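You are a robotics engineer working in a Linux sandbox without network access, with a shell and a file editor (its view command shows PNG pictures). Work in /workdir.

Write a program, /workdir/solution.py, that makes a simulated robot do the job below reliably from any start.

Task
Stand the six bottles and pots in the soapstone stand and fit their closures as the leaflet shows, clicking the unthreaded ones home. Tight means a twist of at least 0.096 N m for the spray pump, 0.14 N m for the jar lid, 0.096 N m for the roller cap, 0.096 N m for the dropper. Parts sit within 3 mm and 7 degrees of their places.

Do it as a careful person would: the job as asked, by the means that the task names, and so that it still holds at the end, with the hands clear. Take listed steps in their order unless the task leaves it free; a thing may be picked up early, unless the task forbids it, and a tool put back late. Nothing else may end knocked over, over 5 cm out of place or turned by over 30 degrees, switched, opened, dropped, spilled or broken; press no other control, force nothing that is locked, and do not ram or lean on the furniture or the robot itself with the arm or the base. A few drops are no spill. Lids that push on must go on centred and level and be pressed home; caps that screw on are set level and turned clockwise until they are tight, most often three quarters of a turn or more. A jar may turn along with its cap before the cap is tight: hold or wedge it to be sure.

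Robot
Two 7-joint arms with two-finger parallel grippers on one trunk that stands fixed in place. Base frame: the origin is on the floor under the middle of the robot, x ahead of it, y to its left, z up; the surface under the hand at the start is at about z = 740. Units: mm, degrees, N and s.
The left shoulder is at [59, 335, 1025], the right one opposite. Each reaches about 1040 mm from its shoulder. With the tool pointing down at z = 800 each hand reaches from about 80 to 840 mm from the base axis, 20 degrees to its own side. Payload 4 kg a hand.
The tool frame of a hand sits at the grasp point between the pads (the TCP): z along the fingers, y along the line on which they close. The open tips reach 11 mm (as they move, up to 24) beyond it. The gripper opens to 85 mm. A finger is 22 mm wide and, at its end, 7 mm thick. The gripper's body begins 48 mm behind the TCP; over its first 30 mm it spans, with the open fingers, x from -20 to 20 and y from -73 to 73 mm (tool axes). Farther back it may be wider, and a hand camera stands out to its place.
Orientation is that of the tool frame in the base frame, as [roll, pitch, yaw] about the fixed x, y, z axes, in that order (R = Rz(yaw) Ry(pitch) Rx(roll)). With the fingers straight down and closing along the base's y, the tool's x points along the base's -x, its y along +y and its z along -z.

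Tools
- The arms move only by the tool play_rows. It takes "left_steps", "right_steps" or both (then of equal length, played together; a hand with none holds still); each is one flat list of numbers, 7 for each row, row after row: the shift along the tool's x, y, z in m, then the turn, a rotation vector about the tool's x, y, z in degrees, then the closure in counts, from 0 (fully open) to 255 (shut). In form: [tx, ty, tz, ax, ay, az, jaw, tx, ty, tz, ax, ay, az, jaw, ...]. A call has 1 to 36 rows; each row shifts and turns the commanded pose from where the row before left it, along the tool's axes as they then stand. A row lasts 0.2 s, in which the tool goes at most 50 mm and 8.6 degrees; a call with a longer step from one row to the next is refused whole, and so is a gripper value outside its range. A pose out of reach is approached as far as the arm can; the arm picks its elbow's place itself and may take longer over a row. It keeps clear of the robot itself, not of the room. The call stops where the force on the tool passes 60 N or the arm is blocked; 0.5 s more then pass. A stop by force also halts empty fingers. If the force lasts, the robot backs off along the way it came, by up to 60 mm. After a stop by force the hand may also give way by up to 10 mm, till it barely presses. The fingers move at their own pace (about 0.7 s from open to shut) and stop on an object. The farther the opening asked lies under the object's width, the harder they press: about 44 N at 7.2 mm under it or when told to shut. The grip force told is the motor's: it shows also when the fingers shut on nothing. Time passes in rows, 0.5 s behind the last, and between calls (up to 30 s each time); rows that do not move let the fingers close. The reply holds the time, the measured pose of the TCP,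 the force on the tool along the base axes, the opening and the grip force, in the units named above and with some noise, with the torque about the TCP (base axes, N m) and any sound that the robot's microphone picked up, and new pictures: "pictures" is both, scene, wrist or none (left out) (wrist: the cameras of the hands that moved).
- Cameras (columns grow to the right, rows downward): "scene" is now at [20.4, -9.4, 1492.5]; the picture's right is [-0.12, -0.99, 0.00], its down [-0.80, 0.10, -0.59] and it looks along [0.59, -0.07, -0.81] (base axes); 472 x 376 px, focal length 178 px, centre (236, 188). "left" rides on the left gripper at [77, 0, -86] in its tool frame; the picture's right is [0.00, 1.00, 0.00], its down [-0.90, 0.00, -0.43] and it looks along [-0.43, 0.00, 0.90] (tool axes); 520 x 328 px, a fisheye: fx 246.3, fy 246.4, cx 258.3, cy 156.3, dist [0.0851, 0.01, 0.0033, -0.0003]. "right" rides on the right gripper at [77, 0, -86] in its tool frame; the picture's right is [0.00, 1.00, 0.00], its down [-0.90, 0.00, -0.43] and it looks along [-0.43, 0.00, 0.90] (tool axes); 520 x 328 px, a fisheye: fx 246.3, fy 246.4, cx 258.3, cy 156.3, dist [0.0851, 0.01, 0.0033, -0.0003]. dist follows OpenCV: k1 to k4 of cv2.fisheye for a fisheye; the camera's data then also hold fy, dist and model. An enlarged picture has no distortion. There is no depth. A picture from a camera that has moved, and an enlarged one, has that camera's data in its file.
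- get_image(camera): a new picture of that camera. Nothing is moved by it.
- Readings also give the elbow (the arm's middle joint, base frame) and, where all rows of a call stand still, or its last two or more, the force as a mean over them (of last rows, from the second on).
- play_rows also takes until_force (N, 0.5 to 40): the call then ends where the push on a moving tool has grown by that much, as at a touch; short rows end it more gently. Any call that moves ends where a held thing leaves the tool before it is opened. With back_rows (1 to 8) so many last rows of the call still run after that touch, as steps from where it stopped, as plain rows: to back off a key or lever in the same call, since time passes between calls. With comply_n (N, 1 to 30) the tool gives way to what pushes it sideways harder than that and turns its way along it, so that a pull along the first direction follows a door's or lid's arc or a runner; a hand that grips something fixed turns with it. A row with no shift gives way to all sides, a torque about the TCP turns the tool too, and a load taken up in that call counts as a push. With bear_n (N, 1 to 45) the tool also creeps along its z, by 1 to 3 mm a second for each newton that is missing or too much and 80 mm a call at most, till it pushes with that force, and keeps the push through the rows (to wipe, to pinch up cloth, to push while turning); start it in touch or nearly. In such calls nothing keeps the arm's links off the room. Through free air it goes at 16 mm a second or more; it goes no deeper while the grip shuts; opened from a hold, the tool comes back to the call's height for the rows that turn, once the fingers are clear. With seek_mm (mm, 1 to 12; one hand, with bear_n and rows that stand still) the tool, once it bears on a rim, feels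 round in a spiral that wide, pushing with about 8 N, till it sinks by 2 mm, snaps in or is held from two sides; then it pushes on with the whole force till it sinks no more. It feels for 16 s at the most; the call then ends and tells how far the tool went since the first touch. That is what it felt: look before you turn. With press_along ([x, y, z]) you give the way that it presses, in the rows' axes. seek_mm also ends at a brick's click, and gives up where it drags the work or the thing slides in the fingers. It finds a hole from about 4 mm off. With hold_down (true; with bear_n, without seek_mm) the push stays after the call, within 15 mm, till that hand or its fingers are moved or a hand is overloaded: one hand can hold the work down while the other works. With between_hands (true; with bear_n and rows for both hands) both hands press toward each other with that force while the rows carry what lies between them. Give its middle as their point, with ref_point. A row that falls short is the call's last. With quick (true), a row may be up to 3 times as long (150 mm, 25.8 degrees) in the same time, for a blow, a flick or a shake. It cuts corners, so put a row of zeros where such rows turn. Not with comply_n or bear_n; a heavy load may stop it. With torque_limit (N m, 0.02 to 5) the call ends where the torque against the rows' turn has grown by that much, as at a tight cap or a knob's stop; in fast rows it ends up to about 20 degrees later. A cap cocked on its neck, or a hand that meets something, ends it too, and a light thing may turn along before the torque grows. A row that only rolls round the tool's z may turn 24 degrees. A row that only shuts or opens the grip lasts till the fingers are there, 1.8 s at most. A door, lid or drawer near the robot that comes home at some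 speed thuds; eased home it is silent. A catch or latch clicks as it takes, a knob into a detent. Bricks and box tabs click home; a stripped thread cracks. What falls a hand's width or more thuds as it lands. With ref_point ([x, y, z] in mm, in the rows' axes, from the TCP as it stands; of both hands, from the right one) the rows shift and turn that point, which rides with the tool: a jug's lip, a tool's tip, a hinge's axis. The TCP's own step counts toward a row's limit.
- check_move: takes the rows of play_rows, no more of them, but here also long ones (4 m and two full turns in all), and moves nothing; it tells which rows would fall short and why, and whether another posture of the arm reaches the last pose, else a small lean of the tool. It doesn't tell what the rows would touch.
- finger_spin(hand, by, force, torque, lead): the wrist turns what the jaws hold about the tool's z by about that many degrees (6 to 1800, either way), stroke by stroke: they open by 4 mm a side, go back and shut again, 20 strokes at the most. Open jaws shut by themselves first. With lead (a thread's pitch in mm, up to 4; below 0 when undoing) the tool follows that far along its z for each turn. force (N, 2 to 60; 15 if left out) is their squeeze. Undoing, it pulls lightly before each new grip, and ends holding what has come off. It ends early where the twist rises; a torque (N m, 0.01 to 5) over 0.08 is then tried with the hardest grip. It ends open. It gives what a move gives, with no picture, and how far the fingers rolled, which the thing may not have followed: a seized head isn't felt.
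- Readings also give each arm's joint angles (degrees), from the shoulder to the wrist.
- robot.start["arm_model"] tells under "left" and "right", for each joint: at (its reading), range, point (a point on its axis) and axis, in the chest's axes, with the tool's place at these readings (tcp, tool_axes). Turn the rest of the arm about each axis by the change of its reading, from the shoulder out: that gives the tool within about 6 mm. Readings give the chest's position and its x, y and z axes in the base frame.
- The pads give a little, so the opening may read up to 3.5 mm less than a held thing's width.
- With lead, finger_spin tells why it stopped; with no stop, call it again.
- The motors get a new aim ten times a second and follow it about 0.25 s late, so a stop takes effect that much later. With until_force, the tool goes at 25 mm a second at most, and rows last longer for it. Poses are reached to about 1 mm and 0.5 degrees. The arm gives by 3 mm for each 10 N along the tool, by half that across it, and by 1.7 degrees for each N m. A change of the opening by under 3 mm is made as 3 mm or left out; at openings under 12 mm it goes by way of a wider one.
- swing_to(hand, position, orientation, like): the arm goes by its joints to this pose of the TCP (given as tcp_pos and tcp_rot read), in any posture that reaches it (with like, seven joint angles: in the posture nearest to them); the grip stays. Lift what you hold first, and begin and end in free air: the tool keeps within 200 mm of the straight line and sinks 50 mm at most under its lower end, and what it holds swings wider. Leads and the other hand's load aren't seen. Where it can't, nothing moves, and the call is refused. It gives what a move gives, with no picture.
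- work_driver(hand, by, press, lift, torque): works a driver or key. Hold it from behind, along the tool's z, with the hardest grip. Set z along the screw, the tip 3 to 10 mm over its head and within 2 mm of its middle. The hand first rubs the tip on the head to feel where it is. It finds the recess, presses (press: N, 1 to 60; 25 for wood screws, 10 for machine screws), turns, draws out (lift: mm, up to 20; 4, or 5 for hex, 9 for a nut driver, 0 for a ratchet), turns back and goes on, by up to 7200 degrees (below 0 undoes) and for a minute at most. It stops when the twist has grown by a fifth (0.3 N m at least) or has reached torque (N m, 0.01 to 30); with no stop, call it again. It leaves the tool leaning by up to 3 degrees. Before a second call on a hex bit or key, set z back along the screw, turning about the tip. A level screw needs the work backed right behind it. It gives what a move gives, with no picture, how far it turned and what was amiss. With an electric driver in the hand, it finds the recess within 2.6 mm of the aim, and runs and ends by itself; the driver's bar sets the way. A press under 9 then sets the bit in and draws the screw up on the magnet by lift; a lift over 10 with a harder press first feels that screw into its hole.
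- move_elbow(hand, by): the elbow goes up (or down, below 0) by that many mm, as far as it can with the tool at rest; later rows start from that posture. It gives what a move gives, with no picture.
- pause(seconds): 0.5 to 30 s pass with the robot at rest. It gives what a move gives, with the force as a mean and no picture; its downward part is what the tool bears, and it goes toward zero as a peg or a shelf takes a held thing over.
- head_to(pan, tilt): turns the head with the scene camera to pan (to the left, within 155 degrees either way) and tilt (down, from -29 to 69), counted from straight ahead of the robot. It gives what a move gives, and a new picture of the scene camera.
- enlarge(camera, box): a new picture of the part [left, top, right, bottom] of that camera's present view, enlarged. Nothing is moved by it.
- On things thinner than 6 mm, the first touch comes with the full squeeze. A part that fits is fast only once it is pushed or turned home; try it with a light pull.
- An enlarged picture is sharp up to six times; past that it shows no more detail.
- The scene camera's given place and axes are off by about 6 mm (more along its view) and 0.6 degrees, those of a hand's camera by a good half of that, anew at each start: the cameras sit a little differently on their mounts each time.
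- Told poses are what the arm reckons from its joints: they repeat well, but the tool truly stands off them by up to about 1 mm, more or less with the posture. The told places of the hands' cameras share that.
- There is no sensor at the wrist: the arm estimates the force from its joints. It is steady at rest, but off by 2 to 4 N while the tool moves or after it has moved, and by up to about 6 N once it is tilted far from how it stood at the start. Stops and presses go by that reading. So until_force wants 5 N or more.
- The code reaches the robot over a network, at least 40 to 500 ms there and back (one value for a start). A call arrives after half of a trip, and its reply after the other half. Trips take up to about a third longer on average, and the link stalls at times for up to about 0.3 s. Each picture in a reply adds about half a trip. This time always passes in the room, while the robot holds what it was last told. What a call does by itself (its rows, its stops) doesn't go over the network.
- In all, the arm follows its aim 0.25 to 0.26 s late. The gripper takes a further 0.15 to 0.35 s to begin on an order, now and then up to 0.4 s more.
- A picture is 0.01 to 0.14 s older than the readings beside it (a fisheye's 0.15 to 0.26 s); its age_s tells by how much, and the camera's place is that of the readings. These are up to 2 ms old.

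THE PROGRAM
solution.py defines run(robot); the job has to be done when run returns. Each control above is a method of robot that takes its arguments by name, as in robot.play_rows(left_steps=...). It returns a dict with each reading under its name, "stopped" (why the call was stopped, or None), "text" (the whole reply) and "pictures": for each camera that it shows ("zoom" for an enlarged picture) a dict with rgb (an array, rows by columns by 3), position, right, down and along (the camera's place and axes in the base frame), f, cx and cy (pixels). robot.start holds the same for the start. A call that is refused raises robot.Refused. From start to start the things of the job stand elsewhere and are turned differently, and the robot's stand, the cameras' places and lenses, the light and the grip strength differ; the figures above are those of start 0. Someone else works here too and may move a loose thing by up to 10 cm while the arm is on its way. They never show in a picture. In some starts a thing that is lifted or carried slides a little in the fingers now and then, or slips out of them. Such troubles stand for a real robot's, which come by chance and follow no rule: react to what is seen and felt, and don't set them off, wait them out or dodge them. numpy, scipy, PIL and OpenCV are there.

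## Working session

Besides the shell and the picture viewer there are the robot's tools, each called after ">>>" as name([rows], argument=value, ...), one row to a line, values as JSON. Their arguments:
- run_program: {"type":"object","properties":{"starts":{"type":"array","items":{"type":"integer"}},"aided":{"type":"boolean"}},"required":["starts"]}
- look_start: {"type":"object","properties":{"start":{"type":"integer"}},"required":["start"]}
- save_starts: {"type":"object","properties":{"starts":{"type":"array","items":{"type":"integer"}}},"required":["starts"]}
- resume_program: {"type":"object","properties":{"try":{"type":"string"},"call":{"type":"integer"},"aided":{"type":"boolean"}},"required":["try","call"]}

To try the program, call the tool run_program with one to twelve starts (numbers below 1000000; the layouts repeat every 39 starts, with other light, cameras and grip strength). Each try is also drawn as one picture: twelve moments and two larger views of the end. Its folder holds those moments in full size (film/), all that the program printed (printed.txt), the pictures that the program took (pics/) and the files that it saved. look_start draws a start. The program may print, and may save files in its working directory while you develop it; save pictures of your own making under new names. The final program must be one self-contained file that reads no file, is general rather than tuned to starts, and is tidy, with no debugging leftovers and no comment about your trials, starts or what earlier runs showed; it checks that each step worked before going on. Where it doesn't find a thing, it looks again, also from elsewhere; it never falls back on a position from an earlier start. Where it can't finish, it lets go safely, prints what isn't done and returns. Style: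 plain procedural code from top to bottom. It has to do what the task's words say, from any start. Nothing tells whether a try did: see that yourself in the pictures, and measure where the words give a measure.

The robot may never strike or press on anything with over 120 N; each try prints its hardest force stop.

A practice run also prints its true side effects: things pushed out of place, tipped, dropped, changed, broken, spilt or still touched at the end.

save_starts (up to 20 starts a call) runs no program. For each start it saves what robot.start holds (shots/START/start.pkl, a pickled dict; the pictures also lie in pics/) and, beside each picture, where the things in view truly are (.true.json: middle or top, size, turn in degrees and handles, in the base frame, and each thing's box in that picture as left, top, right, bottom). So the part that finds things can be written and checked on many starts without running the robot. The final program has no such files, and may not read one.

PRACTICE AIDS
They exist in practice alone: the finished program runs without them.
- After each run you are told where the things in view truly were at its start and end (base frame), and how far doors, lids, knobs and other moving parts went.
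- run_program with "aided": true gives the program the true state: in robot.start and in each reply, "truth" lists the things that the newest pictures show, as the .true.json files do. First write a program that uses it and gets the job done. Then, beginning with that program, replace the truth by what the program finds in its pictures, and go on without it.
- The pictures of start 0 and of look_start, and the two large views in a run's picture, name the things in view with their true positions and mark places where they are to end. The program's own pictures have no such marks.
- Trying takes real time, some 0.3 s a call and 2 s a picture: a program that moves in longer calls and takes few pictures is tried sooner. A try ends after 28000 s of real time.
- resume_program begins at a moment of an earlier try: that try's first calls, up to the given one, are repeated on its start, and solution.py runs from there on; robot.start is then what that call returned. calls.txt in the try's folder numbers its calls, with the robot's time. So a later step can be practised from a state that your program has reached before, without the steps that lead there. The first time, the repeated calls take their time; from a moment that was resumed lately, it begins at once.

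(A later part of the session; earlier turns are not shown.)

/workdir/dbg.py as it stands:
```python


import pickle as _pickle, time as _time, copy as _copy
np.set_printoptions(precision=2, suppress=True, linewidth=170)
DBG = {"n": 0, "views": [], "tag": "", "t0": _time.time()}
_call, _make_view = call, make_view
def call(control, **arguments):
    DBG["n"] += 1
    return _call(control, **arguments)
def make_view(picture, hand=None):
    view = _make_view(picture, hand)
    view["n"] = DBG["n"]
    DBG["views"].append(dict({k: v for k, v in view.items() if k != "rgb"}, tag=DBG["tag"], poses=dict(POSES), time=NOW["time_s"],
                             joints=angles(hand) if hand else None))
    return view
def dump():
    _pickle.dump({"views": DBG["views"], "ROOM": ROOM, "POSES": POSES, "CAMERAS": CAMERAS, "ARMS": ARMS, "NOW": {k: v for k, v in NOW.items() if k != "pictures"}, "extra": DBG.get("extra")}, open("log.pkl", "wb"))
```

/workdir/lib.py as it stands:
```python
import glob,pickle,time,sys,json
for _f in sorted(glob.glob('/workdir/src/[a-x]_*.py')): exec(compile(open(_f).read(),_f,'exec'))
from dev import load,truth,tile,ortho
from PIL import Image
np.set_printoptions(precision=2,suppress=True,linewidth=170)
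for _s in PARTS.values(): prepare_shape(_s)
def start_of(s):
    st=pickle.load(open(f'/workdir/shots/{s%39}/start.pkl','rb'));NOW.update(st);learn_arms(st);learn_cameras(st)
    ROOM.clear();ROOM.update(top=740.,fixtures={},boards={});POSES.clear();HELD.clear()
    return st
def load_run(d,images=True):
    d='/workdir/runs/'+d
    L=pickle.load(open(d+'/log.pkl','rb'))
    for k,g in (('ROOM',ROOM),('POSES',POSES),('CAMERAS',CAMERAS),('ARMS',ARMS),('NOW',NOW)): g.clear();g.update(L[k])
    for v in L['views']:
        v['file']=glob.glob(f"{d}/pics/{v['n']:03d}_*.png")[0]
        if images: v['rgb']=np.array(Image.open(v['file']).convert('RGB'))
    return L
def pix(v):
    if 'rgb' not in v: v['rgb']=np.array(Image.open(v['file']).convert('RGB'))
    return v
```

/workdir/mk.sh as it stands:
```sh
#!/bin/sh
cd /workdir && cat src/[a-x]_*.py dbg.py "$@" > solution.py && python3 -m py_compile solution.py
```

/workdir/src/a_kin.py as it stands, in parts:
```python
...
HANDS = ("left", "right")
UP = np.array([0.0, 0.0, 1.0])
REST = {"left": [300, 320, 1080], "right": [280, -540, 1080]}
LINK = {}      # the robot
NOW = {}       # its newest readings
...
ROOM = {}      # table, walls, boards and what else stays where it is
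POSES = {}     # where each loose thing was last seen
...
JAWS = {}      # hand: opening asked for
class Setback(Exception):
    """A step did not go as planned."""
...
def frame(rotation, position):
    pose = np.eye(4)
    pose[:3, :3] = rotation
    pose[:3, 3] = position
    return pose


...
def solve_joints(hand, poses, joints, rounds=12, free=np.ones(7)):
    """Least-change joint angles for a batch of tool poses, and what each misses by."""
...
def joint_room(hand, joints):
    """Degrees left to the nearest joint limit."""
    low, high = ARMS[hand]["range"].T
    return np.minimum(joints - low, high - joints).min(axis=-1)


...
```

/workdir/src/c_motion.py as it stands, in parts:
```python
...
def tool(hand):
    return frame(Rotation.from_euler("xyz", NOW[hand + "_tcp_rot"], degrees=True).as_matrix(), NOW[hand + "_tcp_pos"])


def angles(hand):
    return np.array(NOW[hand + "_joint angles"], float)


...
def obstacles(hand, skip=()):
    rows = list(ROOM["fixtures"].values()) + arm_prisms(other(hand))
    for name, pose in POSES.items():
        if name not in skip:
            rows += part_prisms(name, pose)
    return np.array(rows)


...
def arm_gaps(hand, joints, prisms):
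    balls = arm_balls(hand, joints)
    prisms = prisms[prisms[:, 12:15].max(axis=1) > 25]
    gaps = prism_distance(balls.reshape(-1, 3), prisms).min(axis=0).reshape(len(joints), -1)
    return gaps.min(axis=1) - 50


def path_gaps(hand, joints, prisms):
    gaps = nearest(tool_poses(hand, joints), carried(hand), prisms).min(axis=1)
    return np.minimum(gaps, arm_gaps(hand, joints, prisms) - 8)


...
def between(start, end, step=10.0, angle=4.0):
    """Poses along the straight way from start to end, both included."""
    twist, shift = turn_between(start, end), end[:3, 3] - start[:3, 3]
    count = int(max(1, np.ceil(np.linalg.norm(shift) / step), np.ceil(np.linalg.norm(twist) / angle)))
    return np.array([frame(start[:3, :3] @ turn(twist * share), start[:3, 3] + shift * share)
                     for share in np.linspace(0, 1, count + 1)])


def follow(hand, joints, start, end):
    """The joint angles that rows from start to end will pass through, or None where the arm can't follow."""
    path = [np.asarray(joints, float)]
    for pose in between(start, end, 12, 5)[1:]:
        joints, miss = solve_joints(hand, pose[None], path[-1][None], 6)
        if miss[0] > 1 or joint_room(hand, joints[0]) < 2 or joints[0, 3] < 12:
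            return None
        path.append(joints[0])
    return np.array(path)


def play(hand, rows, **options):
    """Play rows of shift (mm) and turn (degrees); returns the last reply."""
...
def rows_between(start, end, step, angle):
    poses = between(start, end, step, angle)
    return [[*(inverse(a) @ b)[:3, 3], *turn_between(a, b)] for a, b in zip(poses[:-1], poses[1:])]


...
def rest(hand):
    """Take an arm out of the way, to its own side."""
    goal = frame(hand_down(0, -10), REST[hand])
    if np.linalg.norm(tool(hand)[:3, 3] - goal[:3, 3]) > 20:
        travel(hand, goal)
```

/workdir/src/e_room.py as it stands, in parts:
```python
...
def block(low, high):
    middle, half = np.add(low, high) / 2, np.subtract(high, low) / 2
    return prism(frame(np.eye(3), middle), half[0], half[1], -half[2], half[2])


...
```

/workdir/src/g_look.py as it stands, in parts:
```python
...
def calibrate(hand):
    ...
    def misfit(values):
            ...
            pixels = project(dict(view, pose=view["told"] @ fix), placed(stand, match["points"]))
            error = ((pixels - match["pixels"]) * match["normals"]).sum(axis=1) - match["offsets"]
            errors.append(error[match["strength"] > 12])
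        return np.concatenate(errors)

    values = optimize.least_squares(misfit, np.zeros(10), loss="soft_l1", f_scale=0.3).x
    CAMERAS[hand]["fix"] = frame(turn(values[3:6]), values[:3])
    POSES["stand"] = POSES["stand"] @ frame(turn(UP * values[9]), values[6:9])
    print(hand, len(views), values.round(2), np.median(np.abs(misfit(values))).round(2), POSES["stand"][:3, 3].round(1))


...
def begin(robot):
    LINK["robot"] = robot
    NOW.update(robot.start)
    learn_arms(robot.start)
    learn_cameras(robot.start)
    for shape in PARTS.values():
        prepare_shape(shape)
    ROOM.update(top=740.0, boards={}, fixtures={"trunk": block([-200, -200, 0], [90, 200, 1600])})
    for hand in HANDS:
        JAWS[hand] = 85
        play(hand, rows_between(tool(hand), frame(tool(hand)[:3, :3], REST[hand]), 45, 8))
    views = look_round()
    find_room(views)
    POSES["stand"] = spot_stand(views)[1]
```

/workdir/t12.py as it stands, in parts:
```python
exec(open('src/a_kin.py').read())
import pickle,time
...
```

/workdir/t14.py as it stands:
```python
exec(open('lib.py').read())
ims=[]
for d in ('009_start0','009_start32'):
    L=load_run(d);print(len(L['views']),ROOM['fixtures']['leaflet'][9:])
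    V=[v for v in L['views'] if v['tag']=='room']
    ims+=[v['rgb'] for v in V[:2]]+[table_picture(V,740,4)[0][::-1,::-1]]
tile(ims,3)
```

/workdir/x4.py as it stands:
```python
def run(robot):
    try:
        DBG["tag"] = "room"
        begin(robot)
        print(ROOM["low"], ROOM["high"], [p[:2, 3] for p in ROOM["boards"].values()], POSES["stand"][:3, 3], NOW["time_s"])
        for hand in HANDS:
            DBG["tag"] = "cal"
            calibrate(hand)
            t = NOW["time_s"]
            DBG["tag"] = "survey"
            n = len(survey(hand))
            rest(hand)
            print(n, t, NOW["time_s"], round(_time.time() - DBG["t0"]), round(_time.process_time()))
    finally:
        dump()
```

View /tmp/a.png

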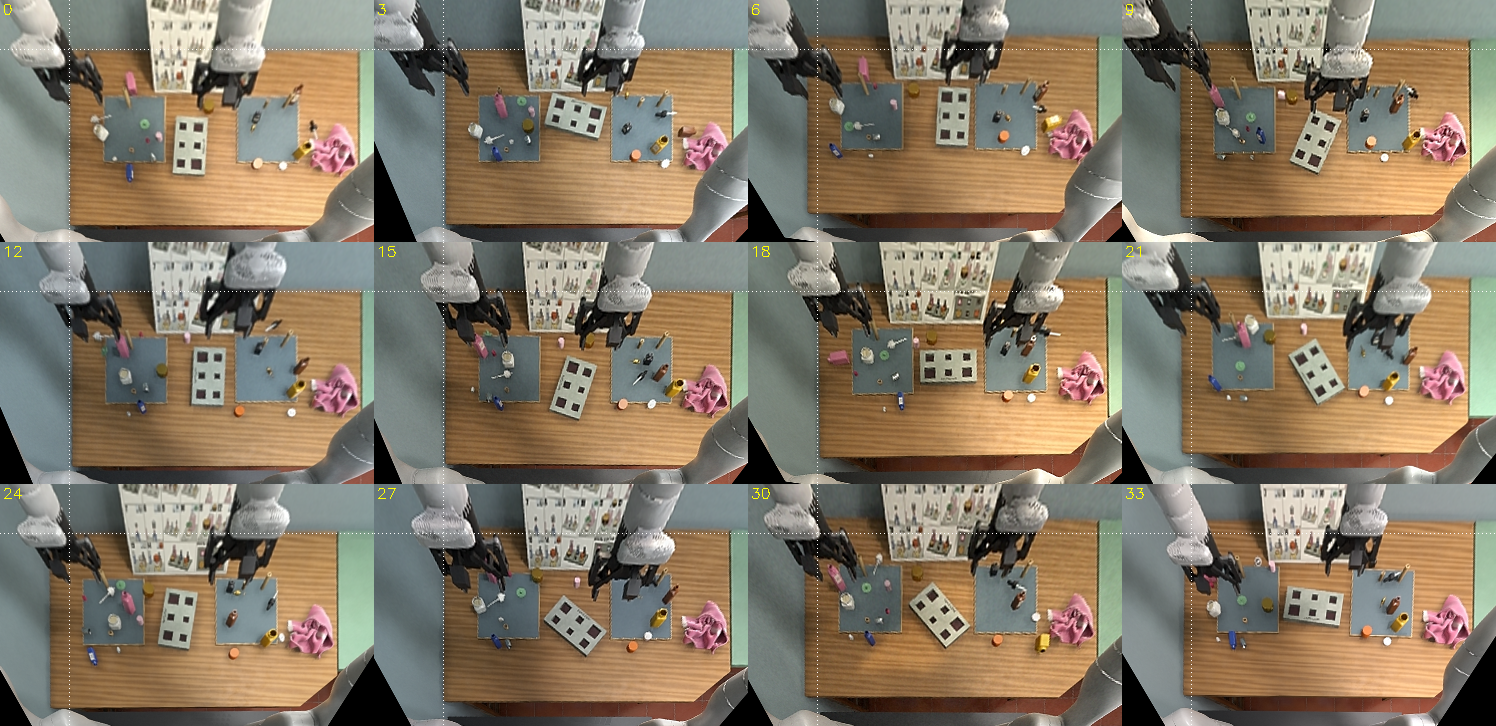

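```bash
cd /workdir && ls runs/009_start0/pics runs/009_start32/pics | head -40; cat runs/009_start0/calls.txt; head -20 runs/009_start32/calls.txt; ls -la runs/009_start32
```

```text
runs/009_start0/pics:
000_left.json
000_left.png
000_right.json
000_right.png
000_scene.json
000_scene.png
004_scene.json
004_scene.png
005_zoom.json
005_zoom.png
006_zoom.json
006_zoom.png
007_zoom.json
007_zoom.png

runs/009_start32/pics:
000_left.json
000_left.png
000_right.json
000_right.png
000_scene.json
000_scene.png
004_scene.json
004_scene.png
005_zoom.json
005_zoom.png
006_zoom.json
006_zoom.png
007_zoom.json
007_zoom.png
017_zoom.json
017_zoom.png
022_zoom.json
022_zoom.png
027_zoom.json
027_zoom.png
032_zoom.json
032_zoom.png
037_zoom.json
1 2.8 s play_rows
2 8.5 s play_rows
3 8.6 s get_image
4 8.7 s enlarge
5 8.8 s enlarge
6 9.0 s enlarge
1 2.6 s play_rows
2 6.7 s play_rows
3 6.8 s get_image
4 7.0 s enlarge
5 7.3 s enlarge
6 7.5 s enlarge
7 15.1 s swing_to
8 20.4 s swing_to
9 24.2 s swing_to
10 28.0 s swing_to
11 31.8 s swing_to
12 33.0 s pause
13 33.1 s enlarge
14 38.5 s swing_to
15 39.6 s pause
16 39.8 s enlarge
17 42.6 s swing_to
18 45.3 s swing_to
19 46.5 s pause
20 46.6 s enlarge
total 1440
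drwxr-xr-x  4 agent agent    4096 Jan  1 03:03 .
drwxr-xr-x 12 agent agent    4096 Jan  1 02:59 ..
-rw-r--r--  1 agent agent    2848 Jan  1  1970 calls.txt
drwxr-xr-x  2 agent agent    4096 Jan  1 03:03 film
-rw-r--r--  1 agent agent 1340340 Jan  1  1970 film.png
-rw-r--r--  1 agent agent   53057 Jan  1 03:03 log.pkl
drwxr-xr-x  2 agent agent    4096 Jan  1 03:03 pics
-rw-r--r--  1 agent agent     320 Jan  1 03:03 printed.txt
-rw-r--r--  1 agent agent   49154 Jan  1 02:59 solution.py
```

```bash
cd /workdir && sed -i "s/{v\['n'\]:03d}/{v['n']+1:03d}/" lib.py && python3 t14.py
```

```text
4 [ 864.8  -116.    864.47   60.    224.    170.      0.  ]Traceback (most recent call last):
  File "/workdir/t14.py", line 4, in <module>
    L=load_run(d);print(len(L['views']),ROOM['fixtures']['leaflet'][9:])
  File "<string>", line 16, in load_run
IndexError: list index out of range
```

View /tmp/a.png

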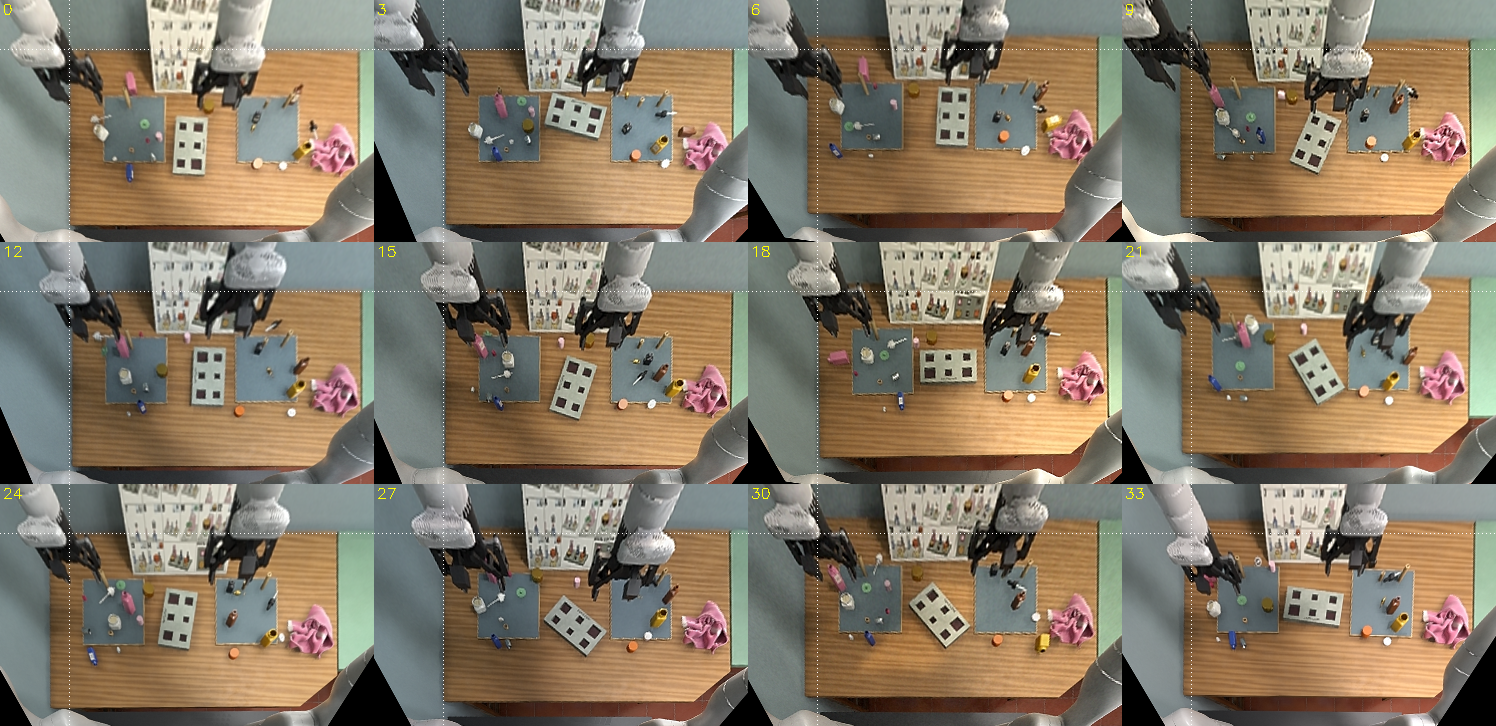

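```bash
cd /workdir && python3 - <<'E'
s=open('lib.py').read()
s=s.replace('''    for v in L['views']:
        v['file']=glob.glob(f"{d}/pics/{v['n']+1:03d}_*.png")[0]
''','''    F=sorted([f for f in glob.glob(d+'/pics/*.png') if '/000_' not in f],key=lambda f:int(f.split('/')[-1].split('_')[0]))
    if len(F)!=len(L['views']): print('COUNT',len(F),len(L['views']))
    for v,f in zip(L['views'],F):
        v['file']=f
''')
open('lib.py','w').write(s)
E
python3 t14.py && cat > t15.py <<'E'
exec(open('lib.py').read())
L=load_run('009_start0');JAWS.update(left=85,right=85)
for h in HANDS:
    print(angles(h),tool(h)[:3,3]);pr=obstacles(h)
    print(path_gaps(h,angles(h)[None],pr),[ (k,arm_gaps(h,angles(h)[None],np.array([p]))[0].round()) for k,p in ROOM['fixtures'].items()])
E
python3 t15.py
```

```text
4 [ 864.8  -116.    864.47   60.    224.    170.      0.  ]
63 [972.8  -22.   864.47  60.   226.   170.     0.  ]
[ 13.4  -9.9   9.1 108.9   1.6  80.8 175.3] [ 300.6  319.7 1080. ]
[30.] [('trunk', np.float64(85.0)), ('table', np.float64(251.0)), ('back wall', np.float64(611.0)), ('left wall', np.float64(72.0)), ('leaflet', np.float64(557.0)), (0, np.float64(728.0)), (1, np.float64(443.0))]
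[-102.4   45.3 -116.2   99.7   40.5  101.   166.7] [ 280.7 -539.3 1079.6]
[30.] [('trunk', np.float64(79.0)), ('table', np.float64(253.0)), ('back wall', np.float64(631.0)), ('left wall', np.float64(753.0)), ('leaflet', np.float64(571.0)), (0, np.float64(455.0)), (1, np.float64(577.0))]
```

```bash
cd /workdir && python3 - <<'E'
s=open('src/c_motion.py').read()
s=s.replace('''    path = [np.asarray(joints, float)]
    for pose in between(start, end, 12, 5)[1:]:
        joints, miss = solve_joints(hand, pose[None], path[-1][None], 6)
        if miss[0] > 1 or joint_room(hand, joints[0]) < 2 or joints[0, 3] < 12:
''','''    path = [np.asarray(joints, float)]
    least = min(2, joint_room(hand, path[0]) - 1.5)
    for pose in between(start, end, 12, 5)[1:]:
        joints, miss = solve_joints(hand, pose[None], path[-1][None], 6)
        if miss[0] > 1 or joint_room(hand, joints[0]) < least or joints[0, 3] < min(12, path[0][3] - 1):
''')
open('src/c_motion.py','w').write(s)
s=open('src/g_look.py').read()
s=s.replace('''    ROOM.update(top=740.0, boards={}, fixtures={"trunk": block([-200, -200, 0], [90, 200, 1600])})
    for hand in HANDS:
        JAWS[hand] = 85
        play(hand, rows_between(tool(hand), frame(tool(hand)[:3, :3], REST[hand]), 45, 8))
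''','''    ROOM.update(top=TABLE, boards={}, fixtures={"trunk": block([-200, -200, 0], [90, 200, 1600]),
                                                "table": block([150, -2000, 0], [2000, 2000, TABLE + 150])})
    JAWS.update(left=85, right=85)
    for hand in HANDS[::-1]:
        rest(hand)
''')
s=s.replace('''    print(hand, len(views), values.round(2), np.median(np.abs(misfit(values))).round(2), POSES["stand"][:3, 3].round(1))
''','''    print(hand, len(views), values.round(2), POSES["stand"][:3, 3].round(1))
''')
open('src/g_look.py','w').write(s)
s=open('src/a_kin.py').read()
s=s.replace('REST = {','TABLE = 740.0\nREST = {')
open('src/a_kin.py','w').write(s)
E
cat >> dbg.py <<'E'
_Setback_init = Setback.__init__
def _init(self, *a):
    _Setback_init(self, *a)
    open("setbacks.txt", "a").write(f"{DBG['n']} {NOW.get('time_s')} {a}\n")
Setback.__init__ = _init
E
./mk.sh x4.py
```

```text
(no output)
```

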